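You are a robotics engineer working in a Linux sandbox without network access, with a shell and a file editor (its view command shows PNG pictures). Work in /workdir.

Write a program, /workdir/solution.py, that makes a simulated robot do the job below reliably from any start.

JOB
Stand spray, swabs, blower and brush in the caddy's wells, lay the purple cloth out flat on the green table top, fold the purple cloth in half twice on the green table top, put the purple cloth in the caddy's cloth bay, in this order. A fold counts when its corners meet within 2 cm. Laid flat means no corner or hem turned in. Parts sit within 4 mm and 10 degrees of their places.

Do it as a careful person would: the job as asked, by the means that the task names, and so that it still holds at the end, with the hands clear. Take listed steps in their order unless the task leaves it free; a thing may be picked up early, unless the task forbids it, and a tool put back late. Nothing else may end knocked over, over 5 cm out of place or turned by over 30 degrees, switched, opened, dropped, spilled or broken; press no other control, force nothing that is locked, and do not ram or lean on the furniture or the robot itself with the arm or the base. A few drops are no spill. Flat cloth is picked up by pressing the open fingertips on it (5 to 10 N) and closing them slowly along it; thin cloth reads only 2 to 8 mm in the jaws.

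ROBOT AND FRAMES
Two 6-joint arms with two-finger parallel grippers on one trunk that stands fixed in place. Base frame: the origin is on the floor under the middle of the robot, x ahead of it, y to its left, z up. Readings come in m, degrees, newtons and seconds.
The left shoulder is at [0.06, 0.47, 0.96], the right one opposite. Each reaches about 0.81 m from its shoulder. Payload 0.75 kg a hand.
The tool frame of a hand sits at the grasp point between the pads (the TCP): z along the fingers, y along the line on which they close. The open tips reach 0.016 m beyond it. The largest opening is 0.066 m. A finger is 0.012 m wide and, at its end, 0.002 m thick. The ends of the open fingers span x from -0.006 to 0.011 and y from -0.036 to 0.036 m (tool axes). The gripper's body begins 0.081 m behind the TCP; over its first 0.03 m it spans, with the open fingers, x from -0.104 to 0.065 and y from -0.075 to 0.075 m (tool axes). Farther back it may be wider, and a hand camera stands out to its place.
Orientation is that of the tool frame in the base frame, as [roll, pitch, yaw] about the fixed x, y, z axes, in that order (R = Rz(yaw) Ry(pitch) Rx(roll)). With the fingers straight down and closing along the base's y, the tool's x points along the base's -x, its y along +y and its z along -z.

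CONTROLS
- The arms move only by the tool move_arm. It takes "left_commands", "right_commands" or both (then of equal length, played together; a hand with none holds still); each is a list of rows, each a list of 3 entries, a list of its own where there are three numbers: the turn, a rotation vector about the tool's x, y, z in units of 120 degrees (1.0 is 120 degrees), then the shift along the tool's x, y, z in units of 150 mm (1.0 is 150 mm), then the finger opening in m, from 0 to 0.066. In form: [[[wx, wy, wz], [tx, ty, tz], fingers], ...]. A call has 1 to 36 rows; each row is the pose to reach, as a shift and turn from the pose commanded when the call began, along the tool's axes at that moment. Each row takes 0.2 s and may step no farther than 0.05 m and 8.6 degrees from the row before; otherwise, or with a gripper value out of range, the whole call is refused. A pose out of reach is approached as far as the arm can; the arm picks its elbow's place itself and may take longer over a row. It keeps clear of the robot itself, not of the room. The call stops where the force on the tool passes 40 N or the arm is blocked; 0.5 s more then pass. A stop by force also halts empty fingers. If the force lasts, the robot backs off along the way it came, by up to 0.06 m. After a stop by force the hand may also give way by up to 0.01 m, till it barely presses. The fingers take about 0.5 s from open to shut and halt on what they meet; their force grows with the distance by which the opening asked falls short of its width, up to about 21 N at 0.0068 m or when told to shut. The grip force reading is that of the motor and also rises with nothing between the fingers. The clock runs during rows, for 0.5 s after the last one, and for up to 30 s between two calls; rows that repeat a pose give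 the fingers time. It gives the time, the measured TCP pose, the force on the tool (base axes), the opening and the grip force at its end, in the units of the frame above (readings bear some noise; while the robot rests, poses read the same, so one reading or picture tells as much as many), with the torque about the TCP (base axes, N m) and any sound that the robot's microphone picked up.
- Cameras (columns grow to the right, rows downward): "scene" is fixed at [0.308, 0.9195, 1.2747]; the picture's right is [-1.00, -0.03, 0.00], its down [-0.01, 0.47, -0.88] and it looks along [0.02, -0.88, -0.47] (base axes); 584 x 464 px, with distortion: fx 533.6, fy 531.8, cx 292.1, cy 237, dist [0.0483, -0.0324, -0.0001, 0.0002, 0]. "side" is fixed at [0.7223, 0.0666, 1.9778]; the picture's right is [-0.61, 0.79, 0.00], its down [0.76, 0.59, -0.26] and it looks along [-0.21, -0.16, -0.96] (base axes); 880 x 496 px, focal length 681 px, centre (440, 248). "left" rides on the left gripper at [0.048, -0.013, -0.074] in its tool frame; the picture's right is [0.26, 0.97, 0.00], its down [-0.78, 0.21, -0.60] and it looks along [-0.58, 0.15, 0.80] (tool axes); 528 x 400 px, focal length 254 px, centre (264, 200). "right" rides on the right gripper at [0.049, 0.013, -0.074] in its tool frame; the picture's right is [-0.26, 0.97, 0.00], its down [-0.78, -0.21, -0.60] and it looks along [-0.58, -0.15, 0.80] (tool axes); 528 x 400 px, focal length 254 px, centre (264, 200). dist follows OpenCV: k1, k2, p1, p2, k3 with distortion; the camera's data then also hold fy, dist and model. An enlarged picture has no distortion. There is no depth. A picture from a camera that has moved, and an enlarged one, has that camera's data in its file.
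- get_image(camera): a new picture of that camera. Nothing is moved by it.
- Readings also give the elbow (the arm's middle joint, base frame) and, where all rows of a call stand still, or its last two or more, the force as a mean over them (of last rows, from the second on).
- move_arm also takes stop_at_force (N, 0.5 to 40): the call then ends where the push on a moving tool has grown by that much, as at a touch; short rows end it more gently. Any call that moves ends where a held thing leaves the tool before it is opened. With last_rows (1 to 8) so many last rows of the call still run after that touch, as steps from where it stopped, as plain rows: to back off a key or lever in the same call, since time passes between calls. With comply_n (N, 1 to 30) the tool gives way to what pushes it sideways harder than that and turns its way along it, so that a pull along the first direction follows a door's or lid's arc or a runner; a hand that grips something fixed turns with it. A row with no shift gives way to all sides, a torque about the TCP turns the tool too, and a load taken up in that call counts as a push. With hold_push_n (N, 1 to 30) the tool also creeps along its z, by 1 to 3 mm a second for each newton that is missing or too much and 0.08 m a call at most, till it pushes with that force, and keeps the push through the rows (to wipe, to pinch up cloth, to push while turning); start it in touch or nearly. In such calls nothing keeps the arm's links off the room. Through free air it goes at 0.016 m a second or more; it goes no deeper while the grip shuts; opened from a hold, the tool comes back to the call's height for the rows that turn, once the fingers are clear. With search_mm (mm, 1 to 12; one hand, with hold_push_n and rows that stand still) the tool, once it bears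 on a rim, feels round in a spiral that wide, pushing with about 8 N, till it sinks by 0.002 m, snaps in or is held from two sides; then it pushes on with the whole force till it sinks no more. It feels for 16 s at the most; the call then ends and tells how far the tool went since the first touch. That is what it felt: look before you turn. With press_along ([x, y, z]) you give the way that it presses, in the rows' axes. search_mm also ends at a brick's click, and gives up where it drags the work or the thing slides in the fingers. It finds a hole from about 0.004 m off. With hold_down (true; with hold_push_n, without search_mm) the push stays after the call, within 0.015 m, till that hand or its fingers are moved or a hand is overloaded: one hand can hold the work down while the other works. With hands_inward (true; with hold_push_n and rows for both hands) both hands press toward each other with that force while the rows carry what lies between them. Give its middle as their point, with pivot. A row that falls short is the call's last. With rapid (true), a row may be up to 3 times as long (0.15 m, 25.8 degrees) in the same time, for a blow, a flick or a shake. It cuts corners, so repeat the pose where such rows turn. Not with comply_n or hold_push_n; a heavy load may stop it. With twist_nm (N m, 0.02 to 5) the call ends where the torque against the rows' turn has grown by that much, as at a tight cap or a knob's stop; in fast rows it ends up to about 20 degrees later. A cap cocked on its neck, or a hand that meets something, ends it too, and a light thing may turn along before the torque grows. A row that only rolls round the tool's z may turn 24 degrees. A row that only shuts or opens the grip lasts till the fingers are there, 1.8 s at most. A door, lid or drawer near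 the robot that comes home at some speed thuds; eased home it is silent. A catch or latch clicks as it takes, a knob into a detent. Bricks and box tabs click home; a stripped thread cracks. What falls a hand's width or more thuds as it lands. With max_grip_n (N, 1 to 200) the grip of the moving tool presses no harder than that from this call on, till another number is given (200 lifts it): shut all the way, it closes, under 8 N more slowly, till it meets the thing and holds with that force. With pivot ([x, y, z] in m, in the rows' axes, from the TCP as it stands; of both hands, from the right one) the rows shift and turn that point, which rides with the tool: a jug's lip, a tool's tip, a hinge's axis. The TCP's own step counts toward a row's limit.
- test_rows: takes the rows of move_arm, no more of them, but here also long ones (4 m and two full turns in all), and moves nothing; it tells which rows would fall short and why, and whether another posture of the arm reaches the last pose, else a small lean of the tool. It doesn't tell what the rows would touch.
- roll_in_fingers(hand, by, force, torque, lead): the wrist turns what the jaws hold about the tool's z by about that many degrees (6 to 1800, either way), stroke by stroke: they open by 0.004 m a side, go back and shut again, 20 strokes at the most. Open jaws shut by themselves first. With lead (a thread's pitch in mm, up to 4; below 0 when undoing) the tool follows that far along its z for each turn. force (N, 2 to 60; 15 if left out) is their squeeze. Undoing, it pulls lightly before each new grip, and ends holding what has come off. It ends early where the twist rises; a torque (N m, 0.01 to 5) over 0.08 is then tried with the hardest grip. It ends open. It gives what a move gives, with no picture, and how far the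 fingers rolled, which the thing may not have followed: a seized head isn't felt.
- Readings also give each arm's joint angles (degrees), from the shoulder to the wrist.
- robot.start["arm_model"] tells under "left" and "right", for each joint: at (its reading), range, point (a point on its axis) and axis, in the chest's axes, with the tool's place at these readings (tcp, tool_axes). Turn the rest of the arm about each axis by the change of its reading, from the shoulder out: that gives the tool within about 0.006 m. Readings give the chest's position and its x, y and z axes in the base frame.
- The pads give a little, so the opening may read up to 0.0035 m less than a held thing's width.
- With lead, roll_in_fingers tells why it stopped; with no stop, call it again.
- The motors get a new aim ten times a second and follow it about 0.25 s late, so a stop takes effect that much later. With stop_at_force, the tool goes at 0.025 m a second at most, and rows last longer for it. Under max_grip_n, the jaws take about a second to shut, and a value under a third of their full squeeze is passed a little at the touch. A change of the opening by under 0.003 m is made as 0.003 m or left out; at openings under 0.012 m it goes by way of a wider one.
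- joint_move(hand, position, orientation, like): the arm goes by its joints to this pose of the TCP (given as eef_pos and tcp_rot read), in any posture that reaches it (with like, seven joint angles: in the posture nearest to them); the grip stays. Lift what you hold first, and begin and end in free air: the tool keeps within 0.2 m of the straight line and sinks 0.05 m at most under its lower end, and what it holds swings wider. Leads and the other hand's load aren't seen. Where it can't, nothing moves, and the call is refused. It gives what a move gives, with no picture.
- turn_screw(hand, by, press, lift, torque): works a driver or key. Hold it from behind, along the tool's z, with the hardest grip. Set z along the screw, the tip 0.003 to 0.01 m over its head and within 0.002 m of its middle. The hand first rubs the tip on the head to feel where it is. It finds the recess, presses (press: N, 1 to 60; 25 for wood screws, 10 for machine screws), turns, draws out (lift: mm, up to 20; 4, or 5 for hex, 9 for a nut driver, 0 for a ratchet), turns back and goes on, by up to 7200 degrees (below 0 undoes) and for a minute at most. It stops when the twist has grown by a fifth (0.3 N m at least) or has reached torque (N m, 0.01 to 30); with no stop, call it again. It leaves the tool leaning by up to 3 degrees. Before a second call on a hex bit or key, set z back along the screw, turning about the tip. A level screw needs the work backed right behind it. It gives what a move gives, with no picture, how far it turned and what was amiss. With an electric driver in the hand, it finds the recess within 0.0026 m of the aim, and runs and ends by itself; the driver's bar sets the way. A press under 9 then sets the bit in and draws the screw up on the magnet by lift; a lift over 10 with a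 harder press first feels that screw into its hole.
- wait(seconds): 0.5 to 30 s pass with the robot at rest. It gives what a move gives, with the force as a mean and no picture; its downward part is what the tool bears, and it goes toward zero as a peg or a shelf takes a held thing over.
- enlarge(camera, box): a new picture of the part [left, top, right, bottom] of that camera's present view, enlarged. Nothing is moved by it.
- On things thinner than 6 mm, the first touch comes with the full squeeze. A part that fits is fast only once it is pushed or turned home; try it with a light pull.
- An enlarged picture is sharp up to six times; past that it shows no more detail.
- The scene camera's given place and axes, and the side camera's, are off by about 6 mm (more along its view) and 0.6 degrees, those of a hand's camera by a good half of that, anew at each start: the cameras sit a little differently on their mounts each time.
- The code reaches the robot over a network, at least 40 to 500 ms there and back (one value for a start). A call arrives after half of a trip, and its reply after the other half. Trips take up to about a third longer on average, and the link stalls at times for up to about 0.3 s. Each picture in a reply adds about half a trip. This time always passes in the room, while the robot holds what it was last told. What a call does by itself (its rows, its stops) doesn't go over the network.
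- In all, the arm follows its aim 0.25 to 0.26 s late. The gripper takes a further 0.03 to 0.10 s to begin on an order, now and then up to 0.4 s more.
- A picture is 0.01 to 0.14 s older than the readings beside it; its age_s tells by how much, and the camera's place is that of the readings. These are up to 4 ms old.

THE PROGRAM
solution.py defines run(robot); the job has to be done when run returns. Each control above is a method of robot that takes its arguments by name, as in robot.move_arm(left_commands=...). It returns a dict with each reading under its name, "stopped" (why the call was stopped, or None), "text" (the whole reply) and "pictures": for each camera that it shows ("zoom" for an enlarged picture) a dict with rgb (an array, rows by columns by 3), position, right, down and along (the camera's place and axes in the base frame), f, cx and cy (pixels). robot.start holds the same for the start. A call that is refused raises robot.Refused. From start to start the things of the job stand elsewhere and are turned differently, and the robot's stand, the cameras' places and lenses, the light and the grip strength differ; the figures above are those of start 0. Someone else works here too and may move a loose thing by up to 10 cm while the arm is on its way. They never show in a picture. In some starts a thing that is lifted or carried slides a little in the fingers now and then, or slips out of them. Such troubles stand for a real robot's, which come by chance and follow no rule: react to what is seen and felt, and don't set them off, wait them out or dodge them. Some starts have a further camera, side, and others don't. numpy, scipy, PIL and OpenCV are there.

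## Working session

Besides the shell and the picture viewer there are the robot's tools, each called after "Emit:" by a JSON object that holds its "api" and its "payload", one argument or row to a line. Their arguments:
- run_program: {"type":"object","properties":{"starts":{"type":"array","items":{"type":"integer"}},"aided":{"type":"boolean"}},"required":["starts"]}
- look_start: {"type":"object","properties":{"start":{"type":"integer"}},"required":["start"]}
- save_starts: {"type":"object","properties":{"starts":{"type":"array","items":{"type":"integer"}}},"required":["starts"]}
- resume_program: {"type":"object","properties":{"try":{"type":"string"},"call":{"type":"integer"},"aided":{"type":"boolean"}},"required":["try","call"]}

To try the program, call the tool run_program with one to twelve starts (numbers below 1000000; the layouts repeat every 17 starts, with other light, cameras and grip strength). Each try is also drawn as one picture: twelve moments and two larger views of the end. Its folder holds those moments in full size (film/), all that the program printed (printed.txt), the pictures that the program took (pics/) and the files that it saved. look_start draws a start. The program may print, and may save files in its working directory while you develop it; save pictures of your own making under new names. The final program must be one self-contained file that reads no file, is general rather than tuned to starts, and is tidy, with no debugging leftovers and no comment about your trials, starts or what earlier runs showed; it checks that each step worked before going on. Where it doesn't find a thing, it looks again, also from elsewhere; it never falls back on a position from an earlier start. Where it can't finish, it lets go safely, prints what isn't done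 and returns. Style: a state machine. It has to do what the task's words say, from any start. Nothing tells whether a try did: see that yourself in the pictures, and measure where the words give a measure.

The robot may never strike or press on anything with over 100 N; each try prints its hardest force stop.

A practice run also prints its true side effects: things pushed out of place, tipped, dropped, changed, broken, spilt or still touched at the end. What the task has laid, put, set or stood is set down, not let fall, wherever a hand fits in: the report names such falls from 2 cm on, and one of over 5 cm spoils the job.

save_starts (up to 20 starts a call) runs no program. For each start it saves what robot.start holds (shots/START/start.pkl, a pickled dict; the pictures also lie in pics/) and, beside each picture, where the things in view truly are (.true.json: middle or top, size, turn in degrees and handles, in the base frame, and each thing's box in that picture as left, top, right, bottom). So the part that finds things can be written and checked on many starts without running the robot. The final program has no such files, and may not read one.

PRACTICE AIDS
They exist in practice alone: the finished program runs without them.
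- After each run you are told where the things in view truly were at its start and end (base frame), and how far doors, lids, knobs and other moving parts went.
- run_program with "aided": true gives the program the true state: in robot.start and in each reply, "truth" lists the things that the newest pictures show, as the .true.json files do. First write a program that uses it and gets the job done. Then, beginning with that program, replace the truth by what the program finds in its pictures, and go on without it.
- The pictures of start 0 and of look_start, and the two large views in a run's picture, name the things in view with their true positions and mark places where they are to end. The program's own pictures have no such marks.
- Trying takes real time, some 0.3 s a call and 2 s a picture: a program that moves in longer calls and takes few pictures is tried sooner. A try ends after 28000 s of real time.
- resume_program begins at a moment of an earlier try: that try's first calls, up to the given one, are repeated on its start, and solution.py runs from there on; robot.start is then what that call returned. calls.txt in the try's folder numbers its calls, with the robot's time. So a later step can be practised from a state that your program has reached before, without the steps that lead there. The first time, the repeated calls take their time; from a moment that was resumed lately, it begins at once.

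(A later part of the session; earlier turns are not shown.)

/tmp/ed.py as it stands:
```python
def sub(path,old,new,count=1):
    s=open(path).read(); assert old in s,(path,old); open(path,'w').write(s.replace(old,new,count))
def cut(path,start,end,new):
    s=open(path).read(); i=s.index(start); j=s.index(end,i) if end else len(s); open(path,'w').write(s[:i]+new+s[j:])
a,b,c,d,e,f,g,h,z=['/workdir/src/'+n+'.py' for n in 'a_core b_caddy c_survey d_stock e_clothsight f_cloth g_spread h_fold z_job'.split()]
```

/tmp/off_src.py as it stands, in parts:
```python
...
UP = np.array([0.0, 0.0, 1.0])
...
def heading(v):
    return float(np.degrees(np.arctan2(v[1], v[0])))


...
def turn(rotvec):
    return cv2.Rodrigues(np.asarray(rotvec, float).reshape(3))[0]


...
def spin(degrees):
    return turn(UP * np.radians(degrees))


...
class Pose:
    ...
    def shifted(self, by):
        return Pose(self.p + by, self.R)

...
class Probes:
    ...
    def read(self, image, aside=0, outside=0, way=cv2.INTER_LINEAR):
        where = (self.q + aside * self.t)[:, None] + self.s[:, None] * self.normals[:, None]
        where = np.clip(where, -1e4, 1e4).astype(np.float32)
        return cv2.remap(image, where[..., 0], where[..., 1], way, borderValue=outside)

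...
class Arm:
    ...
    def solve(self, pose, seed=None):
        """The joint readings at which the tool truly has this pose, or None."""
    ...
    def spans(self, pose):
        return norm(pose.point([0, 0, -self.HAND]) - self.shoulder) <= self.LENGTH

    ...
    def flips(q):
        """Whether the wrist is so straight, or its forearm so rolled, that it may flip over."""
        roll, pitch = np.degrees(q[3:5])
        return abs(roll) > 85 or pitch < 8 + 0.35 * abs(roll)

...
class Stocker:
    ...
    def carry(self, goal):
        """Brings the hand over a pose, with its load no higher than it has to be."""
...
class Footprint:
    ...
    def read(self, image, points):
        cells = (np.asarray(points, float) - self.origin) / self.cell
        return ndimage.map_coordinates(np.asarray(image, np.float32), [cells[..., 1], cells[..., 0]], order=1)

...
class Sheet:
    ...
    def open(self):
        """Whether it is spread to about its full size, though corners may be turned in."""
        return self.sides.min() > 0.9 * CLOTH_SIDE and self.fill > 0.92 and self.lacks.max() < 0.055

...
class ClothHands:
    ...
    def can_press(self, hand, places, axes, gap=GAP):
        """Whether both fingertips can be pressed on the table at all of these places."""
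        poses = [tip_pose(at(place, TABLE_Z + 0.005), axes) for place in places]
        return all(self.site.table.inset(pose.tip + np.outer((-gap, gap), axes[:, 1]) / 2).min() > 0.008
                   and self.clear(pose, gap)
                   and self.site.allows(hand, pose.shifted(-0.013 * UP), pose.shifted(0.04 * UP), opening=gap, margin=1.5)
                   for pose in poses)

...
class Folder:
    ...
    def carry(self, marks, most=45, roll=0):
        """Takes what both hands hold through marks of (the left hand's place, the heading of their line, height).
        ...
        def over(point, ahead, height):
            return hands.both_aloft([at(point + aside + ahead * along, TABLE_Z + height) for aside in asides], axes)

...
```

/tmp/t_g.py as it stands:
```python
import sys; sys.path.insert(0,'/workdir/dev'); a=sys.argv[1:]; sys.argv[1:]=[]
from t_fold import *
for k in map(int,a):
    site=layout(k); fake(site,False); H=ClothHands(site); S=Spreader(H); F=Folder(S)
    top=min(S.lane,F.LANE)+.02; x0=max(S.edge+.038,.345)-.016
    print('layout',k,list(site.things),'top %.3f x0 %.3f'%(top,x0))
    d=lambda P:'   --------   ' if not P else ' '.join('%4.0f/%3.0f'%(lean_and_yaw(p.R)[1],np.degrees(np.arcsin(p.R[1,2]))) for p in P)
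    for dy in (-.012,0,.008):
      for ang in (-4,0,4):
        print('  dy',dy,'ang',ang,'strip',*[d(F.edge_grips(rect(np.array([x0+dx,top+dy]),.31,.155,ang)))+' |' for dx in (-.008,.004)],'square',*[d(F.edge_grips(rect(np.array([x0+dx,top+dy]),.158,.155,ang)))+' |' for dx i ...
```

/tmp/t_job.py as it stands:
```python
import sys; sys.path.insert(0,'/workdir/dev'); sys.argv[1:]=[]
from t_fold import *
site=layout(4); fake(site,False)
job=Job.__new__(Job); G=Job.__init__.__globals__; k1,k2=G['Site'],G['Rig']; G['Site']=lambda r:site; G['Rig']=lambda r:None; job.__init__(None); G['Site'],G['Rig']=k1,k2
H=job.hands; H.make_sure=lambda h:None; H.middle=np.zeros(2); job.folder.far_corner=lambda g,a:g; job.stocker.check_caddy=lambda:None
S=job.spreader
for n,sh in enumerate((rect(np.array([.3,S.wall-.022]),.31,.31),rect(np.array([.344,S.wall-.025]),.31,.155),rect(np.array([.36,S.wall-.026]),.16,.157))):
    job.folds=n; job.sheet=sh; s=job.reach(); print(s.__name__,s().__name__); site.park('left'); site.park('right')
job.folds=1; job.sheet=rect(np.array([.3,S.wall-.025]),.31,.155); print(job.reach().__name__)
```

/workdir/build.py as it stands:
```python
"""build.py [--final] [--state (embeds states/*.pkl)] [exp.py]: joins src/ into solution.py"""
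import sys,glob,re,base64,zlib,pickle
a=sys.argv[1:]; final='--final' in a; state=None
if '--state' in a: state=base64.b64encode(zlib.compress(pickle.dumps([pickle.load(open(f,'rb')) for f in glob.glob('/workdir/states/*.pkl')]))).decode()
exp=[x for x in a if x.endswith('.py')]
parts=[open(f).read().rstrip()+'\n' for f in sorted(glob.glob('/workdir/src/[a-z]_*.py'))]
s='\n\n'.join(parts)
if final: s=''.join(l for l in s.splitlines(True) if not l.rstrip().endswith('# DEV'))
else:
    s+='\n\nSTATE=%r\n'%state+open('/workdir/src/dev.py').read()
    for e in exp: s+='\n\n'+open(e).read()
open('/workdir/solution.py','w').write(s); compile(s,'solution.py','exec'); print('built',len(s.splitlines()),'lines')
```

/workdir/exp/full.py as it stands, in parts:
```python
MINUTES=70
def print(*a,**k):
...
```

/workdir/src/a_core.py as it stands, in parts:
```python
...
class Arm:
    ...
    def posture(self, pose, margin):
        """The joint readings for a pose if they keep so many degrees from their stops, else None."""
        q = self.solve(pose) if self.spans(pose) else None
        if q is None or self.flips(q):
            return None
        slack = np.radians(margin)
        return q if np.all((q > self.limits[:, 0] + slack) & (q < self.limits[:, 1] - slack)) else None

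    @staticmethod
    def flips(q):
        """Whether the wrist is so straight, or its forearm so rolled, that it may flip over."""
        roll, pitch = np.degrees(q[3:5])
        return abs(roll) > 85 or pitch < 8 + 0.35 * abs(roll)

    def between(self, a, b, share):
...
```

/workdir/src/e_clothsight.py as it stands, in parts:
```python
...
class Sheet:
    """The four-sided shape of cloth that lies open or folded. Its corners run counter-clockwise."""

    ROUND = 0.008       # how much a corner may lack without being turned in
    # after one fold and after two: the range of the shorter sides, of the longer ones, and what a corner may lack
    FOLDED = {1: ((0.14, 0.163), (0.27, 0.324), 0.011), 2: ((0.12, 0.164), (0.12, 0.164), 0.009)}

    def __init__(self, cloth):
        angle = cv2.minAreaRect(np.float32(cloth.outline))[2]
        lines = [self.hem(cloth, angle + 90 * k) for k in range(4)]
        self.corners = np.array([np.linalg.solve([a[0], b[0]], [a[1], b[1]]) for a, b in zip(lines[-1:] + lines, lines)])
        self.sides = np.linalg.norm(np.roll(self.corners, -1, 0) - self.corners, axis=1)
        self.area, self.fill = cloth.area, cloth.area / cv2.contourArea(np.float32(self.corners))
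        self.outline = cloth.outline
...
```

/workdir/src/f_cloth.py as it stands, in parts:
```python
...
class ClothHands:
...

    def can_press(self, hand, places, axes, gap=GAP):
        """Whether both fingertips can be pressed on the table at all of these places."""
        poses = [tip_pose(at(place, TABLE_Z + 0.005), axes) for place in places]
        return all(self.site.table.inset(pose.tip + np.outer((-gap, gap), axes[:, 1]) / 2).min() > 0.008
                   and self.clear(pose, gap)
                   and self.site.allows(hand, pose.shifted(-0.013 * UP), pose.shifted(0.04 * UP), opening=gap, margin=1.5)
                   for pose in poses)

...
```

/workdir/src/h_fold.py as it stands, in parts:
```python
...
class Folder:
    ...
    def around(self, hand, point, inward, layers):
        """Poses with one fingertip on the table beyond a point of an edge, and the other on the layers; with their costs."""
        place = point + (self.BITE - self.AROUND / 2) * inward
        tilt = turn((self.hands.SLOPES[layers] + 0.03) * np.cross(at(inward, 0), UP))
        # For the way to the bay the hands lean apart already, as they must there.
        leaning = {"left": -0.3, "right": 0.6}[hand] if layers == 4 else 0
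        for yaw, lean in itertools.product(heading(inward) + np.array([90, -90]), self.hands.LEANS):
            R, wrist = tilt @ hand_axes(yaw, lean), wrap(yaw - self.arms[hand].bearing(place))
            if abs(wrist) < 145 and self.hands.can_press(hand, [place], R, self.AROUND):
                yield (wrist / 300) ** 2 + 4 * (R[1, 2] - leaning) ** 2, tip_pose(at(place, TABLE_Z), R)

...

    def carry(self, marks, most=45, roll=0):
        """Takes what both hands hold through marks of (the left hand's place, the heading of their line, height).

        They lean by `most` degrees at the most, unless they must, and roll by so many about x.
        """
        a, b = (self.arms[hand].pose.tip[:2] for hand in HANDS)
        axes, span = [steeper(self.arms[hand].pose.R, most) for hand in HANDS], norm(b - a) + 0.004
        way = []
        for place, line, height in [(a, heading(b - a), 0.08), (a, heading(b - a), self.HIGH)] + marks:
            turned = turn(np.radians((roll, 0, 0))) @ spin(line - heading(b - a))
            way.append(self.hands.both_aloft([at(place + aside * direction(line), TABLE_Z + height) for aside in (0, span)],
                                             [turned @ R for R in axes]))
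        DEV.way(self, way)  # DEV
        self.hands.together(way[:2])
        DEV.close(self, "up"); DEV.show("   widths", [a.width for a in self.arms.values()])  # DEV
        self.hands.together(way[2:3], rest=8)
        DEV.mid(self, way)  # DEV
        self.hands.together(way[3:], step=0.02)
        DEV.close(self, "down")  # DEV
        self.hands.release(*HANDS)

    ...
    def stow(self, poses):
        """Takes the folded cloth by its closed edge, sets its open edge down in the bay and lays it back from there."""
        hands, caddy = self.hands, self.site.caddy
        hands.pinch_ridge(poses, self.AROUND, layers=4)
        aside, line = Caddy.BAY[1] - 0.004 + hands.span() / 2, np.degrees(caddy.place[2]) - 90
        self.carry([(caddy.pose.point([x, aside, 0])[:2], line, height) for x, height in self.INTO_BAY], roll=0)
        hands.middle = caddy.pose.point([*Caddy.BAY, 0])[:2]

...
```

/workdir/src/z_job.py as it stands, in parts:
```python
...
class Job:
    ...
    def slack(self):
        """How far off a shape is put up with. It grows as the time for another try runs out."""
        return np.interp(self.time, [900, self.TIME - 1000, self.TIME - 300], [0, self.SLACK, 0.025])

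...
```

```bash
cd /workdir; cp -r src /tmp/src_ctx25; cat > /tmp/e1.py <<'E'
exec(open('/tmp/ed.py').read())
sub(a,'''        """The joint readings for a pose if they keep so many degrees from their stops, else None."""
        q = self.solve(pose) if self.spans(pose) else None
        if q is None or self.flips(q):''','''        """The joint readings for a pose if they keep so many degrees from their stops, else None."""
        q = self.solve(pose) if self.spans(pose) else None
        if q is None or self.flips(q, wary=margin > 0):''')
sub(a,'''    def flips(q):
        """Whether the wrist is so straight, or its forearm so rolled, that it may flip over."""
        roll, pitch = np.degrees(q[3:5])
        return abs(roll) > 85 or pitch < 8 + 0.35 * abs(roll)
''','''    def flips(q, wary):
        """Whether the wrist is so straight, or its forearm so rolled, that it may flip over."""
        roll, pitch = abs(np.degrees(q[3])), np.degrees(q[4])
        return roll > (85 if wary else 96) or pitch < min(8 + 0.35 * roll, 45 if wary else 25)
''')
sub(f,"def can_press(self, hand, places, axes, gap=GAP):","def can_press(self, hand, places, axes, gap=GAP, margin=1.5):")
sub(f,"pose.shifted(0.04 * UP), opening=gap, margin=1.5)","pose.shifted(0.04 * UP), opening=gap, margin=margin)")
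sub(h,'''        leaning = {"left": -0.3, "right": 0.6}[hand] if layers == 4 else 0
''','''        leaning, margin = {"left": (-0.3, 1.5), "right": (0.6, 0)}[hand] if layers == 4 else (0, 1.5)
''')
sub(h,"self.hands.can_press(hand, [place], R, self.AROUND):","self.hands.can_press(hand, [place], R, self.AROUND, margin):")
sub(h,'''    def carry(self, marks, most=45, roll=0):
        """Takes what both hands hold through marks of (the left hand's place, the heading of their line, height).

        They lean by `most` degrees at the most, unless they must, and roll by so many about x.
        """
''','''    def carry(self, marks, most=45):
        """Takes what both hands hold through marks of (the left hand's place, the heading of their line, height).

        They lean by `most` degrees at the most, unless they must.
        """
''')
sub(h,"turned = turn(np.radians((roll, 0, 0))) @ spin(line - heading(b - a))","turned = spin(line - heading(b - a))")
sub(h,"for x, height in self.INTO_BAY], roll=0)","for x, height in self.INTO_BAY])")
sub(z,'''        return np.interp(self.time, [900, self.TIME - 1000, self.TIME - 300], [0, self.SLACK, 0.025])''','''        return np.interp(self.time, [1300, 3200, 4300], [self.SLACK, 0.009, 0.025])''')
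sub(e,"(0.14, 0.163), (0.27","(0.14, 0.161), (0.27")
E
python /tmp/e1.py; python build.py exp/full.py; python /tmp/t_g.py 3 0 1 | cut -c60-; ANG='[0]' W=1 python dev/t_fold.py 3 0 1 3 12 | cut -c1-260
```

```text
built 3115 lines
0 0.329
 10 | square  -96/-30  -93/ 10 |  -96/-30   88/ 36 |  -96/-30   88/ 36 |
10 | square  -92/-30   92/ 37 |  -91/-20   92/ 43 |  -91/-20   92/ 43 |
10 | square  -87/-20   96/ 43 |  -87/-20   96/ 43 |  -87/-20   96/ 43 |
 square  -96/-30  -93/ 10 |  -96/-30   88/ 36 |  -96/-30   88/ 36 |
square  -92/-30   92/ 37 |  -91/-20   92/ 43 |  -91/-20   92/ 43 |
square  -87/-20   96/ 43 |  -87/-20   96/ 43 |  -87/-20   96/ 43 |
10 | square  -96/-30  -93/ 10 |  -96/-30   88/ 36 |  -96/-30   88/ 36 |
0 | square  -92/-30   92/ 37 |  -91/-20   92/ 43 |  -91/-20   92/ 43 |
0 | square  -87/-20   96/ 43 |  -87/-20   96/ 43 |  -87/-20   96/ 43 |
0 0.357
 | square  -96/-30   88/ 36 |  -95/-20   88/ 42 |  -95/-20   88/ 42 |
10 | square  -91/-20   92/ 43 |  -91/-20   92/ 43 |  -91/-20   92/ 43 |
| square  -87/-20   96/ 43 |  -87/-20   96/ 43 |  -87/-20   96/ 43 |
uare  -96/-30   88/ 36 |  -95/-20   88/ 42 |  -95/-20   88/ 42 |
square  -91/-20   92/ 43 |  -91/-20   92/ 43 |  -91/-20   92/ 43 |
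are  -87/-20   96/ 43 |  -87/-20   96/ 43 |  -87/-20   96/ 43 |
| square  -96/-30   88/ 36 |  -95/-20   88/ 42 |  -95/-20   88/ 42 |
0 | square  -91/-20   92/ 43 |  -91/-20   92/ 43 |  -91/-20   92/ 43 |
 square  -87/-20   96/ 43 |  -87/-20   96/ 43 |  -87/-20   96/ 43 |
0 0.329
 10 | square  -96/-30  -93/ 10 |  -95/-20  -92/ 34 |  -96/-30   88/ 36 |
10 | square  -92/-30   92/ 37 |  -92/-30   92/ 37 |  -91/-20   92/ 43 |
10 | square  -87/-20   96/ 43 |  -87/-20   96/ 43 |  -87/-20   96/ 43 |
 square  -96/-30  -93/ 10 |  -95/-20  -92/ 34 |  -96/-30   88/ 36 |
square  -92/-30   92/ 37 |  -92/-30   92/ 37 |  -91/-20   92/ 43 |
square  -87/-20   96/ 43 |  -87/-20   96/ 43 |  -87/-20   96/ 43 |
10 | square  -96/-30  -93/ 10 |  -95/-20  -92/ 34 |  -96/-30   88/ 36 |
0 | square  -92/-30   92/ 37 |  -92/-30   92/ 37 |  -91/-20   92/ 43 |
0 | square  -87/-20   96/ 43 |  -87/-20   96/ 43 |  -87/-20   96/ 43 |
==== layout 0 0 [ 0.328 -0.648] [ 0.5544  0.1884 -0.0004]
-- 3
      level left 0.0755 [-0. -0. -0. -0. -0.]
      level right -0.0751 [-0.02 -0.02 -0.02 -0.02 -0.02]
   ridge (array([ 0.9, -1. ,  9.4]), 'yaw -91 lean 21 slope 0.075', array([-0.4,  0.1,  0.6])) (array([ 1.2,  1.4, 11.6]), 'yaw 92 lean 37 slope -0.075', array([ 0.1, -0.9, -0.2]))
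        eased (array([ 3.6, -5. , 20.4]), array([-0.4,  0.1,  0.6])) (array([ 5.4,  5.5, 22. ]), array([ 0.1, -0.9, -0.2]))
      [393 -31  80] y -91 l 25 [  5 -25]  [ 394 -145   80] y  91 l 42 [ 5 42]  
      [393 -31 170] y -91 l 25 [  5 -25]  [ 394 -145  170] y  91 l 42 [ 5 42]  
      [609 176 200] y -92 l 23 [  8 -22]  [609  61 200] y  98 l 65 [37 63]  
      [611 176 110] y -92 l 20 [  4 -20]  [611  61 122] y  98 l 65 [37 63]  
      [584 176  90] y -92 l 20 [  4 -20]  [584  61  90] y  96 l 58 [27 56]  
      [552 176  65] y -92 l 20 [  4 -20]  [552  61  65] y  93 l 47 [15 47]  
      [529 176  40] y -92 l 20 [  4 -20]  [529  61  40] y  92 l 44 [11 43]  
      [516 176  22] y -92 l 20 [  4 -20]  [516  61  22] y  91 l 41 [ 8 40]  
   widths [0.0025, 0.0025]
cpu 0.6
==== layout 1 0 [ 0.276 -0.694] [0.4899 0.1502 0.0329]
-- 3
      level left 0.0747 [0.06 0.06 0.06 0.06 0.06]
      level right -0.0731 [0.03 0.03 0.03 0.03 0.03 0.03]
   ridge (array([ 0.5, -1.3,  9.8]), 'yaw -91 lean 21 slope 0.075', array([ 0.1, -0.8, -0.2])) (array([ 2. ,  1.1, 11.4]), 'yaw 92 lean 37 slope -0.073', array([-0.5, -0.6,  0.3]))
        eased (array([ 2.9, -5.4, 20.9]), array([ 0.1, -0.8, -0.2])) (array([ 6.7,  5.2, 21.7]), array([-0.5, -0.6,  0.3]))
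      [377 -73  80] y -91 l 25 [  5 -25]  [ 381 -187   80] y  91 l 42 [ 4 42]  
      [377 -73 170] y -91 l 25 [  5 -25]  [ 381 -187  170] y  91 l 42 [ 4 42]  
      [545 139 200] y -91 l 21 [  4 -20]  [549  25 200] y  93 l 44 [11 43]  
      [547 139 110] y -91 l 21 [  4 -20]  [551  25 110] y  92 l 40 [ 7 40]  
      [520 138  90] y -91 l 25 [  5 -25]  [524  24  90] y  91 l 42 [ 5 42]  
      [488 137  65] y -91 l 25 [  5 -25]  [492  23  65] y  91 l 42 [ 5 42]  
      [465 137  40] y -91 l 25 [  5 -25]  [469  22  40] y  91 l 42 [ 5 42]  
      [452 136  22] y -91 l 25 [  5 -25]  [456  22  22] y  91 l 42 [ 5 42]  
   widths [0.0025, 0.0025]
cpu 0.6
==== layout 3 0 [ 0.276 -0.644] [ 0.4977  0.1925 -0.001 ]
-- 3
      level left 0.0747 [0. 0. 0. 0. 0.]
      level right -0.0748 [0.05 0.05 0.05 0.05 0.05]
   ridge (array([ 0.6, -1.1,  9.6]), 'yaw -91 lean 21 slope 0.075', array([0.2, 0.2, 1. ])) (array([ 1.1,  1.5, 11.6]), 'yaw 92 lean 37 slope -0.075', array([-0.3, -1.1,  0.2]))
        eased (array([ 3.3, -5.2, 20.5]), array([0.2, 0.2, 1. ])) (array([ 5.2,  5.8, 22. ]), array([-0.3, -1.1,  0.2]))
      [377 -27  80] y -91 l 25 [  5 -25]  [ 379 -141   80] y  91 l 42 [ 4 42]  
      [377 -27 170] y -91 l 25 [  5 -25]  [ 379 -141  170] y  91 l 42 [ 4 42]  
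      [553 179 200] y -92 l 20 [  4 -20]  [553  65 200] y  94 l 51 [18 50]  
      [555 179 110] y -92 l 20 [  4 -20]  [555  65 110] y  93 l 47 [15 47]  
      [528 179  90] y -92 l 20 [  4 -20]  [528  65  90] y  91 l 41 [ 8 40]  
      [496 179  65] y -92 l 25 [  4 -25]  [496  65  65] y  90 l 42 [ 5 42]  
      [473 180  40] y -92 l 25 [  4 -25]  [473  66  40] y  90 l 42 [ 5 42]  
      [460 180  22] y -92 l 25 [  4 -25]  [460  66  22] y  90 l 42 [ 5 42]  
   widths [0.0025, 0.0025]
cpu 0.6
==== layout 12 0 [ 0.228 -0.648] [0.4535 0.1904 0.0035]
-- 3
      level left 0.0753 [-0.01 -0.01 -0.01 -0.01 -0.01]
      level right -0.0748 [0.01 0.01 0.01 0.01 0.01]
   ridge (array([ 0.8, -1.3,  9.6]), 'yaw -91 lean 21 slope 0.075', array([ 0.7, -0.4,  0.3])) (array([ 1.2,  1.1, 11.5]), 'yaw 92 lean 37 slope -0.075', array([ 0.1, -0.3,  0.4]))
        eased (array([ 3.5, -5.4, 20.6]), array([ 0.7, -0.4,  0.3])) (array([ 5.3,  5.4, 21.9]), array([ 0.1, -0.3,  0.4]))
      [377 -29  80] y -91 l 25 [  5 -25]  [ 379 -144   80] y  91 l 42 [ 5 42]  
      [377 -29 170] y -91 l 25 [  5 -25]  [ 379 -144  170] y  91 l 42 [ 5 42]  
      [508 178 200] y -92 l 20 [  4 -20]  [509  63 200] y  91 l 41 [ 8 40]  
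      [510 178 110] y -91 l 25 [  4 -25]  [511  63 110] y  90 l 42 [ 5 42]  
      [483 178  90] y -91 l 25 [  4 -25]  [484  63  90] y  90 l 42 [ 5 42]  
      [451 177  65] y -91 l 25 [  4 -25]  [452  63  65] y  90 l 42 [ 5 42]  
      [428 177  40] y -91 l 25 [  4 -25]  [429  63  40] y  90 l 42 [ 5 42]  
      [415 177  22] y -91 l 25 [  4 -25]  [416  63  22] y  90 l 42 [ 5 42]  
   widths [0.0025, 0.0025]
cpu 0.6
```

```bash
cd /workdir; sed -i 's/^MINUTES=70/MINUTES=61/' exp/full.py; python build.py exp/full.py; ANG='[0]' W=1 python dev/t_fold.py 12 3 0 | cut -c1-160 | tail -60; timeout 100 python /tmp/t_job.py 2>&1 | tail -12 | cut -c1-200; grep -n "def mid" -A14 src/dev.py
```

```text
built 3115 lines
      [ 373 -189  170] y -21 l 44 [ 29 -39]  [ 627 -293  170] y -23 l  7 [7 1]  
      [ 345 -245  170] y   4 l 57 [ 39 -52]  [ 619 -245  170] y  -1 l  7 [7 2]  
      [ 345 -245  160] y   4 l 57 [ 39 -52]  [ 619 -245  160] y  -1 l  7 [7 2]  
      [ 345 -219  135] y   3 l 49 [ 33 -44]  [ 619 -219  135] y  -1 l 11 [11  4]  
      [ 345 -157  120] y   1 l 30 [ 21 -23]  [ 619 -157  120] y  -1 l 15 [14  7]  
      [345 -95  80] y   0 l 16 [14 -8]  [619 -95  80] y  -1 l 23 [20 13]  
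      [345 -57  35] y  -0 l 10 [10 -1]  [619 -57  35] y  -1 l 31 [26 19]  
      [345 -45  14] y  -0 l 10 [10 -1]  [619 -45  14] y  -1 l 35 [30 23]  
   widths [0.0025, 0.0025]
-- 2
      level left 0.0451 [0. 0. 0. 0. 0.]
      level right 0.0450 [0.05 0.05 0.05 0.05 0.05]
   ridge (array([ 0.7, -1. , 10.8]), 'yaw -91 lean 30 slope 0.045', array([0.2, 0.2, 1. ])) (array([1.1, 1.6, 8.3]), 'yaw -90 lean 11 slope 0.045', array([-0.3,
        eased (array([ 2.5, -3.9, 18.1]), array([0.2, 0.2, 1. ])) (array([ 3.8,  4.7, 15.2]), array([-0.3, -1.1,  0.2]))
      [364 -21  50] y -91 l 30 [  3 -30]  [ 364 -140   50] y -90 l 10 [ 3 10]  
      [334 -21 110] y -91 l 30 [  3 -30]  [ 334 -140  110] y -90 l 10 [ 3 10]  
      [314 -21 116] y -91 l 30 [  3 -30]  [ 314 -140  116] y -90 l 10 [ 3 10]  
      [364 -21 116] y -91 l 30 [  3 -30]  [ 364 -140  116] y -90 l 10 [ 3 10]  
   widths [0.0025, 0.0025]
   far [ 0.522  -0.1556] [0.178 0.002]
      [413 -19  93] y -91 l 30 [  3 -30]  [ 413 -138   93] y -90 l 10 [ 3 10]  
      [448 -19  60] y -91 l 30 [  3 -30]  [ 448 -138   60] y -90 l 10 [ 3 10]  
      [471 -19  29] y -91 l 30 [  3 -30]  [ 471 -138   29] y -90 l 10 [ 3 10]  
      [483 -19  12] y -91 l 30 [  3 -30]  [ 483 -138   12] y -90 l 10 [ 3 10]  
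cpu 1.3
==== layout 0 0 [ 0.328 -0.648] [ 0.5544  0.1884 -0.0004]
-- 1
      level left -0.0193 [-0. -0. -0. -0. -0. -0. -0. -0. -0.]
      level right -0.0188 [-0.02 -0.02 -0.02 -0.02 -0.02 -0.02 -0.02 -0.02 -0.02]
   ridge (array([ 0.9, -1.1, 11.4]), 'yaw -91 lean 37 slope -0.019', array([-0.4,  0.1,  0.6])) (array([1.6, 0.8, 6.9]), 'yaw -90 lean 2 slope -0.019', array([ 
        eased (array([ 3.8, -4.3, 22.5]), array([-0.4,  0.1,  0.6])) (array([ 7. ,  2.9, 17.4]), array([ 0.1, -0.9, -0.2]))
      [511 -24  80] y -91 l 24 [ 11 -22]  [ 514 -299   80] y -90 l  1 [-1  0]  
      [511 -24 170] y -91 l 28 [ 14 -25]  [ 514 -299  170] y -90 l  1 [-1  0]  
      [476 -79 170] y -68 l 34 [ 20 -29]  [ 584 -332  170] y -68 l  1 [-1  0]  
      [ 442 -134  170] y -45 l 38 [ 24 -32]  [ 637 -328  170] y -45 l  7 [7 1]  
      [ 407 -190  170] y -20 l 48 [ 33 -42]  [ 662 -294  170] y -23 l 15 [15  4]  
      [ 373 -245  170] y   5 l 61 [ 45 -56]  [ 648 -245  170] y  -1 l 16 [15  5]  
      [ 373 -245  160] y   5 l 61 [ 45 -56]  [ 648 -245  160] y  -1 l 16 [15  5]  
      [ 373 -219  135] y   4 l 53 [ 38 -47]  [ 648 -219  135] y  -1 l 16 [15  5]  
      [ 373 -157  120] y   2 l 34 [ 24 -26]  [ 648 -157  120] y  -1 l 23 [21 11]  
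      [373 -95  80] y   1 l 19 [ 16 -11]  [648 -95  80] y  -1 l 31 [28 17]  
      [373 -57  35] y  -0 l 10 [10  0]  [648 -57  35] y  -1 l 39 [34 24]  
      [373 -45  14] y  -0 l 10 [10  0]  [648 -45  14] y  -1 l 43 [38 28]  
   widths [0.0025, 0.0025]
-- 2
      level left 0.0451 [-0. -0. -0. -0. -0.]
      level right 0.0451 [-0.02 -0.02 -0.02 -0.02 -0.02]
   ridge (array([ 0.8, -1.1, 10.5]), 'yaw -91 lean 30 slope 0.045', array([-0.4,  0.1,  0.6])) (array([1.2, 1.4, 8.2]), 'yaw -90 lean 11 slope 0.045', array([ 0
        eased (array([ 2.5, -3.8, 17.9]), array([-0.4,  0.1,  0.6])) (array([ 4. ,  4.3, 15.1]), array([ 0.1, -0.9, -0.2]))
      [379 -25  50] y -91 l 30 [  3 -30]  [ 379 -144   50] y -90 l 10 [ 3 10]  
      [349 -25 110] y -91 l 30 [  3 -30]  [ 349 -144  110] y -90 l 10 [ 3 10]  
      [329 -25 116] y -91 l 30 [  3 -30]  [ 329 -144  116] y -90 l 10 [ 3 10]  
      [379 -25 116] y -91 l 30 [  3 -30]  [ 379 -144  116] y -90 l 10 [ 3 10]  
   widths [0.0025, 0.0025]
   far [ 0.537  -0.1596] [0.178 0.002]
      [428 -23  93] y -91 l 30 [  3 -30]  [ 428 -142   93] y -90 l 10 [ 3 10]  
      [463 -23  60] y -91 l 30 [  3 -30]  [ 463 -142   60] y -90 l 10 [ 3 10]  
      [486 -23  29] y -91 l 30 [  3 -30]  [ 486 -142   29] y -90 l 10 [ 3 10]  
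      [498 -23  12] y -91 l 30 [  3 -30]  [ 498 -142   12] y -90 l 10 [ 3 10]  
cpu 1.3
        eased (array([ 2.4, -4.2, 18.3]), array([ 0.1, -0.8, -0.2])) (array([ 4.2,  3.5, 14.5]), array([-0.5, -0.6,  0.3]))
   widths [0.0025, 0.0025]
   far [ 0.522  -0.1511] [0.178 0.002]
fold_again inspect
      level left 0.0746 [0.06 0.06 0.06 0.06 0.06]
      level right -0.0727 [0.03 0.03 0.03 0.03 0.03 0.03]
   ridge (array([ 0.6, -1.4,  9.8]), 'yaw -91 lean 21 slope 0.075', array([ 0.1, -0.8, -0.2])) (array([ 1.8,  1.2, 11.4]), 'yaw 92 lean 37 slope -0.073', array([-0.5, -0.6,  0.3]))
        eased (array([ 3.3, -5.6, 20.7]), array([ 0.1, -0.8, -0.2])) (array([ 5.9,  5.5, 21.9]), array([-0.5, -0.6,  0.3]))
   widths [0.0025, 0.0025]
stow check_bay
   nearer [ 0.023 -0.02 ] 0.04 0.045
inspect
```

```bash
cd /workdir; sed -i 's/^MINUTES=61/MINUTES=67/' exp/full.py; python build.py exp/full.py; grep -n "mid\b" src/dev.py | cut -c1-400; grep -n "_mid" -A10 src/dev.py | head -30
```

```text
built 3115 lines
149:def _mid(F,way):
153:        F.hands.together(way[3:3+n],step=.02); del way[3:3+n]; DEV.close(F,'mid'); n=1
154:DEV.close=_close; DEV.mid=_mid
149:def _mid(F,way):
150-    if not hasattr(DEV,'deadline') or abs(way[-1][0].tip[1]-way[-1][1].tip[1])<.08: return
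151-    DEV.close(F,'far'); n=2 if len(way)>7 else 1
152-    for k in range(2):
153-        F.hands.together(way[3:3+n],step=.02); del way[3:3+n]; DEV.close(F,'mid'); n=1
154:DEV.close=_close; DEV.mid=_mid
```

Emit:
{"api": "run_program", "payload": {
  "starts": [68,69,70,71,72,73,74,75,76,77,82,83],
  "aided": true
}}

```text
start 68: the program ran to its end; ended at 1193 s after 595 calls; force stops 0; side effects: cc cloth is still touched; picture: runs/096_start68/film.png
truly, at the start (base frame, m): blue spray bottle middle [0.383, 0.363, 0.79], turned -73.0 degrees; white swab pot middle [0.384, 0.099, 0.777], turned -104.0 degrees; red dust blower middle [0.397, 0.283, 0.794], turned -102.0 degrees; dusting brush middle [0.426, -0.048, 0.793], turned -92.0 degrees; purple cloth middle [0.571, -0.291, 0.756], its own corners [[0.569, -0.184, 0.741], [0.54, -0.269, 0.741], [0.559, -0.428, 0.741], [0.637, -0.219, 0.741]], 25% lying open; green table top top [0.586, -0.108, 0.74], turned 90.0 degrees; caddy's cloth bay top [0.55, 0.126, 0.744], turned -90.0 degrees; yellow cleaning caddy middle [0.55, 0.19, 0.753], turned -90.0 degrees
truly, at the end (base frame, m): blue spray bottle middle [0.623, 0.326, 0.794], turned -53.0 degrees; white swab pot middle [0.574, 0.327, 0.781], turned -71.0 degrees; red dust blower middle [0.516, 0.326, 0.798], turned -105.0 degrees; dusting brush middle [0.466, 0.326, 0.797], turned -42.0 degrees; purple cloth middle [0.506, -0.101, 0.743], its own corners [[0.381, -0.176, 0.742], [0.663, -0.177, 0.742], [0.667, -0.147, 0.741], [0.381, -0.169, 0.74]], 49% lying open; green table top top [0.586, -0.108, 0.74], turned 90.0 degrees; caddy's cloth bay top [0.548, 0.127, 0.744], turned -90.0 degrees; yellow cleaning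 caddy middle [0.547, 0.192, 0.753], turned -90.0 degrees
TIMEUP 4 spread spread spread spread spread spread spread spread spread smooth smooth spread spread spread spread fold_once spread calls 595 real 67

start 69: the program ran to its end; ended at 1302 s after 701 calls; force stops 0; side effects: none; picture: runs/096_start69/film.png
truly, at the start (base frame, m): blue spray bottle middle [0.306, 0.267, 0.79], turned 93.0 degrees; white swab pot middle [0.325, 0.344, 0.777], turned 157.0 degrees; red dust blower middle [0.342, 0.102, 0.794], turned -179.0 degrees; dusting brush middle [0.364, -0.125, 0.793], turned 58.0 degrees; purple cloth middle [0.583, -0.287, 0.755], its own corners [[0.62, -0.194, 0.741], [0.562, -0.254, 0.741], [0.531, -0.408, 0.741], [0.672, -0.254, 0.741]], 24% lying open; green table top top [0.536, -0.158, 0.74], turned 90.0 degrees; caddy's cloth bay top [0.5, 0.076, 0.744], turned -90.0 degrees; yellow cleaning caddy middle [0.5, 0.14, 0.753], turned -90.0 degrees
truly, at the end (base frame, m): blue spray bottle middle [0.596, 0.261, 0.794], turned 145.0 degrees; white swab pot middle [0.547, 0.26, 0.781], turned 167.0 degrees; red dust blower middle [0.49, 0.262, 0.798], turned -168.0 degrees; dusting brush middle [0.441, 0.26, 0.797], turned 77.0 degrees; purple cloth middle [0.45, -0.226, 0.756], its own corners [[0.398, -0.219, 0.741], [0.429, -0.161, 0.741], [0.421, -0.156, 0.741], [0.438, -0.164, 0.74]], 13% lying open; green table top top [0.536, -0.158, 0.74], turned 90.0 degrees; caddy's cloth bay top [0.521, 0.062, 0.744], turned -90.0 degrees; yellow cleaning caddy middle [0.52, 0.126, 0.753], turned -90.0 degrees
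TIMEUP 4 spread spread spread spread fold_once recover smooth fold_once recover fold_once recover fold_once recover fold_once recover fold_once recover fold_once recover fold_once recover fold_once recover fold_once recover fold_once recover fold_once recover fold_once fold_again stow recover spread spread spread spread calls 701 real 67

start 70: the program ran to its end; ended at 1057 s after 567 calls; force stops 0; side effects: none; picture: runs/096_start70/film.png
truly, at the start (base frame, m): blue spray bottle middle [0.393, -0.064, 0.79], turned -43.0 degrees; white swab pot middle [0.376, 0.125, 0.777], turned 11.0 degrees; red dust blower middle [0.392, 0.261, 0.794], turned -163.0 degrees; dusting brush middle [0.463, -0.053, 0.793], turned -91.0 degrees; purple cloth middle [0.514, -0.256, 0.759], its own corners [[0.554, -0.138, 0.741], [0.504, -0.201, 0.741], [0.423, -0.349, 0.741], [0.574, -0.265, 0.742]], 19% lying open; green table top top [0.586, -0.108, 0.74], turned 90.0 degrees; caddy's cloth bay top [0.55, 0.126, 0.744], turned -90.0 degrees; yellow cleaning caddy middle [0.55, 0.19, 0.753], turned -90.0 degrees
truly, at the end (base frame, m): blue spray bottle middle [0.63, 0.326, 0.794], turned -12.0 degrees; white swab pot middle [0.58, 0.327, 0.781], turned 40.0 degrees; red dust blower middle [0.524, 0.327, 0.798], turned -119.0 degrees; dusting brush middle [0.475, 0.328, 0.797], turned -40.0 degrees; purple cloth middle [0.489, -0.047, 0.762], its own corners [[0.467, -0.083, 0.74], [0.553, -0.11, 0.741], [0.549, -0.117, 0.741], [0.47, -0.092, 0.741]], 18% lying open; green table top top [0.586, -0.108, 0.74], turned 90.0 degrees; caddy's cloth bay top [0.551, 0.128, 0.744], turned -91.0 degrees; yellow cleaning caddy middle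 [0.551, 0.193, 0.753], turned -91.0 degrees
TIMEUP 4 recover spread spread spread recover spread spread spread spread spread smooth fold_once fold_again stow FINISHED fetch calls 567 real 67

start 71: the program ran to its end; ended at 1087 s after 507 calls; force stops 0; side effects: cc cloth is still touched; picture: runs/096_start71/film.png
truly, at the start (base frame, m): blue spray bottle middle [0.345, 0.308, 0.79], turned 56.0 degrees; white swab pot middle [0.314, 0.147, 0.777], turned -174.0 degrees; red dust blower middle [0.334, 0.236, 0.794], turned -68.0 degrees; dusting brush middle [0.306, 0.041, 0.793], turned -149.0 degrees; purple cloth middle [0.588, -0.215, 0.753], its own corners [[0.579, -0.1, 0.75], [0.541, -0.179, 0.741], [0.562, -0.341, 0.741], [0.681, -0.206, 0.741]], 24% lying open; green table top top [0.536, -0.108, 0.74], turned 90.0 degrees; caddy's cloth bay top [0.5, 0.126, 0.744], turned -90.0 degrees; yellow cleaning caddy middle [0.5, 0.19, 0.753], turned -90.0 degrees
truly, at the end (base frame, m): blue spray bottle middle [0.579, 0.323, 0.794], turned 100.0 degrees; white swab pot middle [0.53, 0.323, 0.781], turned -140.0 degrees; red dust blower middle [0.473, 0.323, 0.798], turned -47.0 degrees; dusting brush middle [0.423, 0.324, 0.797], turned -95.0 degrees; purple cloth middle [0.467, -0.148, 0.759], its own corners [[0.416, -0.016, 0.741], [0.419, -0.265, 0.759], [0.424, -0.254, 0.741], [0.431, -0.01, 0.741]], 26% lying open; green table top top [0.536, -0.108, 0.74], turned 90.0 degrees; caddy's cloth bay top [0.501, 0.125, 0.744], turned -90.0 degrees; yellow cleaning caddy middle [0.501, 0.189, 0.753], turned -90.0 degrees
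TIMEUP 4 spread spread spread smooth fold_once fold_again stow FINISHED fetch spread spread calls 507 real 68

start 72: the program ran to its end; ended at 1057 s after 486 calls; force stops 0; side effects: cc cloth is still touched; picture: runs/096_start72/film.png
truly, at the start (base frame, m): blue spray bottle middle [0.47, 0.416, 0.79], turned 52.0 degrees; white swab pot middle [0.353, 0.114, 0.777], turned -90.0 degrees; red dust blower middle [0.34, -0.086, 0.794], turned 46.0 degrees; dusting brush middle [0.345, 0.265, 0.793], turned 165.0 degrees; purple cloth middle [0.505, -0.21, 0.756], its own corners [[0.49, -0.1, 0.741], [0.473, -0.185, 0.74], [0.472, -0.333, 0.741], [0.578, -0.176, 0.741]], 21% lying open; green table top top [0.536, -0.108, 0.74], turned 90.0 degrees; caddy's cloth bay top [0.5, 0.126, 0.744], turned -90.0 degrees; yellow cleaning caddy middle [0.5, 0.19, 0.753], turned -90.0 degrees
truly, at the end (base frame, m): blue spray bottle middle [0.577, 0.324, 0.794], turned 44.0 degrees; white swab pot middle [0.529, 0.324, 0.781], turned -86.0 degrees; red dust blower middle [0.472, 0.324, 0.798], turned 90.0 degrees; dusting brush middle [0.421, 0.325, 0.797], turned -176.0 degrees; purple cloth middle [0.486, -0.1, 0.753], its own corners [[0.51, -0.241, 0.741], [0.519, -0.073, 0.74], [0.379, -0.042, 0.745], [0.45, -0.054, 0.74]], 22% lying open; green table top top [0.536, -0.108, 0.74], turned 90.0 degrees; caddy's cloth bay top [0.5, 0.126, 0.744], turned -90.0 degrees; yellow cleaning caddy middle [0.501, 0.19, 0.753], turned -90.0 degrees
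TIMEUP 4 spread spread spread smooth fold_once fold_again stow FINISHED fetch spread spread calls 486 real 67

start 73: the program ran to its end; ended at 1069 s after 509 calls; force stops 1, the hardest at 40 N; side effects: cc cloth is still touched; picture: runs/096_start73/film.png
truly, at the start (base frame, m): blue spray bottle middle [0.35, 0.375, 0.79], turned -92.0 degrees; white swab pot middle [0.451, -0.05, 0.777], turned 40.0 degrees; red dust blower middle [0.332, 0.161, 0.794], turned 61.0 degrees; dusting brush middle [0.315, 0.068, 0.793], turned 55.0 degrees; purple cloth middle [0.552, -0.198, 0.757], its own corners [[0.536, -0.084, 0.741], [0.509, -0.179, 0.74], [0.552, -0.325, 0.741], [0.595, -0.147, 0.741]], 22% lying open; green table top top [0.536, -0.108, 0.74], turned 90.0 degrees; caddy's cloth bay top [0.5, 0.126, 0.744], turned -90.0 degrees; yellow cleaning caddy middle [0.5, 0.19, 0.753], turned -90.0 degrees
truly, at the end (base frame, m): blue spray bottle middle [0.576, 0.325, 0.794], turned -89.0 degrees; white swab pot middle [0.527, 0.326, 0.781], turned 81.0 degrees; red dust blower middle [0.471, 0.325, 0.798], turned 89.0 degrees; dusting brush middle [0.42, 0.326, 0.797], turned 105.0 degrees; purple cloth middle [0.558, 0.126, 0.887], its own corners [[0.561, 0.061, 0.796], [0.574, 0.048, 0.845], [0.574, 0.061, 0.819], [0.563, 0.047, 0.814]], 7% lying open; green table top top [0.536, -0.108, 0.74], turned 90.0 degrees; caddy's cloth bay top [0.5, 0.126, 0.744], turned -90.0 degrees; yellow cleaning caddy middle [0.5, 0.191, 0.753], turned -90.0 degrees
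TIMEUP 4 spread spread spread spread spread spread spread spread spread fold_once fold_again stow calls 509 real 67

start 74: the program ran to its end; ended at 1047 s after 606 calls; force stops 0; side effects: cc cloth is still touched; picture: runs/096_start74/film.png
truly, at the start (base frame, m): blue spray bottle middle [0.308, 0.324, 0.79], turned -14.0 degrees; white swab pot middle [0.31, -0.099, 0.777], turned -27.0 degrees; red dust blower middle [0.258, 0.215, 0.794], turned 77.0 degrees; dusting brush middle [0.27, 0.0, 0.793], turned 87.0 degrees; purple cloth middle [0.443, -0.366, 0.759], its own corners [[0.427, -0.244, 0.741], [0.413, -0.341, 0.741], [0.442, -0.511, 0.741], [0.493, -0.34, 0.741]], 21% lying open; green table top top [0.486, -0.158, 0.74], turned 90.0 degrees; caddy's cloth bay top [0.45, 0.076, 0.744], turned -90.0 degrees; yellow cleaning caddy middle [0.45, 0.14, 0.753], turned -90.0 degrees
truly, at the end (base frame, m): blue spray bottle middle [0.529, 0.278, 0.794], turned -7.0 degrees; white swab pot middle [0.479, 0.278, 0.781], turned 25.0 degrees; red dust blower middle [0.422, 0.279, 0.798], turned 100.0 degrees; dusting brush middle [0.372, 0.279, 0.797], turned 135.0 degrees; purple cloth middle [0.3, -0.206, 0.737], its own corners [[0.433, -0.107, 0.77], [0.218, -0.082, 0.661], [0.222, -0.254, 0.684], [0.406, -0.273, 0.741]], 48% lying open; green table top top [0.486, -0.158, 0.74], turned 90.0 degrees; caddy's cloth bay top [0.45, 0.079, 0.744], turned -90.0 degrees; yellow cleaning caddy middle [0.451, 0.144, 0.753], turned -90.0 degrees
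TIMEUP 4 spread spread spread smooth smooth fold_once fold_again stow FINISHED fetch spread spread spread spread spread calls 606 real 67

start 75: the program ran to its end; ended at 957 s after 559 calls; force stops 0; side effects: none; picture: runs/096_start75/film.png
truly, at the start (base frame, m): blue spray bottle middle [0.285, 0.325, 0.79], turned -148.0 degrees; white swab pot middle [0.269, 0.172, 0.777], turned -81.0 degrees; red dust blower middle [0.289, 0.252, 0.794], turned -107.0 degrees; dusting brush middle [0.397, -0.101, 0.793], turned 140.0 degrees; purple cloth middle [0.426, -0.286, 0.757], its own corners [[0.453, -0.18, 0.741], [0.405, -0.267, 0.74], [0.349, -0.389, 0.741], [0.497, -0.272, 0.741]], 21% lying open; green table top top [0.486, -0.108, 0.74], turned 90.0 degrees; caddy's cloth bay top [0.45, 0.126, 0.744], turned -90.0 degrees; yellow cleaning caddy middle [0.45, 0.19, 0.753], turned -90.0 degrees
truly, at the end (base frame, m): blue spray bottle middle [0.527, 0.325, 0.794], turned -118.0 degrees; white swab pot middle [0.477, 0.326, 0.781], turned -45.0 degrees; red dust blower middle [0.421, 0.325, 0.798], turned -86.0 degrees; dusting brush middle [0.371, 0.325, 0.797], turned 175.0 degrees; purple cloth middle [0.433, 0.122, 0.749], its own corners [[0.516, 0.082, 0.745], [0.49, 0.039, 0.754], [0.516, 0.052, 0.758], [0.506, 0.057, 0.745]], 26% lying open; green table top top [0.486, -0.108, 0.74], turned 90.0 degrees; caddy's cloth bay top [0.45, 0.126, 0.744], turned -90.0 degrees; yellow cleaning caddy middle [0.45, 0.191, 0.753], turned -90.0 degrees
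TIMEUP 4 spread spread spread spread fold_once fold_again stow recover stow calls 559 real 67

start 76: the program ran to its end; ended at 1196 s after 626 calls; force stops 0; side effects: none; picture: runs/096_start76/film.png
truly, at the start (base frame, m): blue spray bottle middle [0.382, 0.226, 0.79], turned 176.0 degrees; white swab pot middle [0.383, 0.048, 0.777], turned -91.0 degrees; red dust blower middle [0.388, 0.308, 0.794], turned 49.0 degrees; dusting brush middle [0.436, -0.126, 0.793], turned -31.0 degrees; purple cloth middle [0.645, -0.292, 0.754], its own corners [[0.637, -0.18, 0.741], [0.604, -0.265, 0.741], [0.595, -0.412, 0.741], [0.7, -0.298, 0.742]], 27% lying open; green table top top [0.586, -0.158, 0.74], turned 90.0 degrees; caddy's cloth bay top [0.55, 0.076, 0.744], turned -90.0 degrees; yellow cleaning caddy middle [0.55, 0.14, 0.753], turned -90.0 degrees
truly, at the end (base frame, m): blue spray bottle middle [0.629, 0.274, 0.794], turned -151.0 degrees; white swab pot middle [0.58, 0.275, 0.781], turned -60.0 degrees; red dust blower middle [0.524, 0.275, 0.798], turned 50.0 degrees; dusting brush middle [0.473, 0.276, 0.797], turned 16.0 degrees; purple cloth middle [0.547, 0.068, 0.75], its own corners [[0.622, -0.002, 0.745], [0.613, -0.003, 0.745], [0.599, 0.004, 0.745], [0.611, -0.01, 0.766]], 23% lying open; green table top top [0.586, -0.158, 0.74], turned 90.0 degrees; caddy's cloth bay top [0.551, 0.077, 0.744], turned -91.0 degrees; yellow cleaning caddy middle [0.551, 0.141, 0.753], turned -91.0 degrees
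TIMEUP 4 spread spread spread spread smooth spread spread spread smooth smooth fold_once fold_again stow calls 626 real 67

start 77: the program ran to its end; ended at 1146 s after 589 calls; force stops 0; side effects: cc cloth is still touched; picture: runs/096_start77/film.png
truly, at the start (base frame, m): blue spray bottle middle [0.336, 0.271, 0.79], turned -17.0 degrees; white swab pot middle [0.318, 0.126, 0.777], turned -91.0 degrees; red dust blower middle [0.337, 0.056, 0.794], turned 95.0 degrees; dusting brush middle [0.321, -0.129, 0.793], turned -35.0 degrees; purple cloth middle [0.533, -0.367, 0.762], its own corners [[0.524, -0.244, 0.741], [0.483, -0.35, 0.741], [0.536, -0.485, 0.741], [0.569, -0.311, 0.741]], 23% lying open; green table top top [0.537, -0.158, 0.74], turned 90.0 degrees; caddy's cloth bay top [0.5, 0.076, 0.744], turned -90.0 degrees; yellow cleaning caddy middle [0.5, 0.14, 0.753], turned -90.0 degrees
truly, at the end (base frame, m): blue spray bottle middle [0.577, 0.276, 0.794], turned -2.0 degrees; white swab pot middle [0.528, 0.276, 0.781], turned 1.0 degrees; red dust blower middle [0.472, 0.276, 0.798], turned -13.0 degrees; dusting brush middle [0.421, 0.276, 0.797], turned 19.0 degrees; purple cloth middle [0.449, -0.137, 0.744], its own corners [[0.526, -0.218, 0.75], [0.508, -0.191, 0.741], [0.512, -0.192, 0.758], [0.531, -0.207, 0.758]], 27% lying open; green table top top [0.537, -0.158, 0.74], turned 90.0 degrees; caddy's cloth bay top [0.5, 0.077, 0.744], turned -90.0 degrees; yellow cleaning caddy middle [0.5, 0.142, 0.753], turned -90.0 degrees
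TIMEUP 4 spread spread spread spread spread spread spread spread spread fold_once fold_again stow calls 589 real 67

start 82: the program ran to its end; ended at 1096 s after 580 calls; force stops 0; side effects: cc cloth is still touched; picture: runs/096_start82/film.png
truly, at the start (base frame, m): blue spray bottle middle [0.241, 0.327, 0.79], turned 9.0 degrees; white swab pot middle [0.23, 0.119, 0.777], turned -56.0 degrees; red dust blower middle [0.229, 0.233, 0.794], turned 4.0 degrees; dusting brush middle [0.227, -0.075, 0.793], turned -28.0 degrees; purple cloth middle [0.395, -0.216, 0.754], its own corners [[0.383, -0.095, 0.741], [0.348, -0.18, 0.74], [0.341, -0.326, 0.741], [0.454, -0.198, 0.741]], 26% lying open; green table top top [0.436, -0.108, 0.74], turned 90.0 degrees; caddy's cloth bay top [0.4, 0.126, 0.744], turned -90.0 degrees; yellow cleaning caddy middle [0.4, 0.19, 0.753], turned -90.0 degrees
truly, at the end (base frame, m): blue spray bottle middle [0.476, 0.325, 0.794], turned -3.0 degrees; white swab pot middle [0.427, 0.325, 0.781], turned -59.0 degrees; red dust blower middle [0.37, 0.325, 0.798], turned 4.0 degrees; dusting brush middle [0.32, 0.325, 0.797], turned -29.0 degrees; purple cloth middle [0.468, -0.094, 0.744], its own corners [[0.624, -0.16, 0.741], [0.622, -0.152, 0.741], [0.348, -0.163, 0.756], [0.349, -0.166, 0.744]], 45% lying open; green table top top [0.436, -0.108, 0.74], turned 90.0 degrees; caddy's cloth bay top [0.4, 0.126, 0.744], turned -90.0 degrees; yellow cleaning caddy middle [0.4, 0.191, 0.753], turned -90.0 degrees
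TIMEUP 4 spread spread spread spread spread spread smooth smooth smooth smooth spread smooth spread fold_once fold_again calls 580 real 67

start 83: the program ran to its end; ended at 1126 s after 561 calls; force stops 0; side effects: cc cloth is still touched; picture: runs/096_start83/film.png
truly, at the start (base frame, m): blue spray bottle middle [0.327, 0.312, 0.79], turned 76.0 degrees; white swab pot middle [0.33, 0.141, 0.777], turned -156.0 degrees; red dust blower middle [0.351, 0.222, 0.794], turned -84.0 degrees; dusting brush middle [0.443, -0.108, 0.793], turned -178.0 degrees; purple cloth middle [0.568, -0.251, 0.754], its own corners [[0.541, -0.153, 0.741], [0.549, -0.248, 0.74], [0.566, -0.367, 0.741], [0.591, -0.231, 0.74]], 20% lying open; green table top top [0.536, -0.108, 0.74], turned 90.0 degrees; caddy's cloth bay top [0.5, 0.126, 0.744], turned -90.0 degrees; yellow cleaning caddy middle [0.5, 0.19, 0.753], turned -90.0 degrees
truly, at the end (base frame, m): blue spray bottle middle [0.578, 0.325, 0.794], turned 90.0 degrees; white swab pot middle [0.529, 0.325, 0.781], turned -123.0 degrees; red dust blower middle [0.472, 0.326, 0.798], turned -92.0 degrees; dusting brush middle [0.422, 0.325, 0.797], turned -128.0 degrees; purple cloth middle [0.408, -0.104, 0.783], its own corners [[0.35, -0.168, 0.863], [0.35, -0.169, 0.872], [0.526, -0.177, 0.743], [0.531, -0.174, 0.741]], 31% lying open; green table top top [0.536, -0.108, 0.74], turned 90.0 degrees; caddy's cloth bay top [0.501, 0.126, 0.744], turned -90.0 degrees; yellow cleaning caddy middle [0.501, 0.191, 0.753], turned -90.0 degrees
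TIMEUP 4 spread spread spread spread smooth smooth spread spread spread smooth smooth fold_once fold_again calls 561 real 67
```

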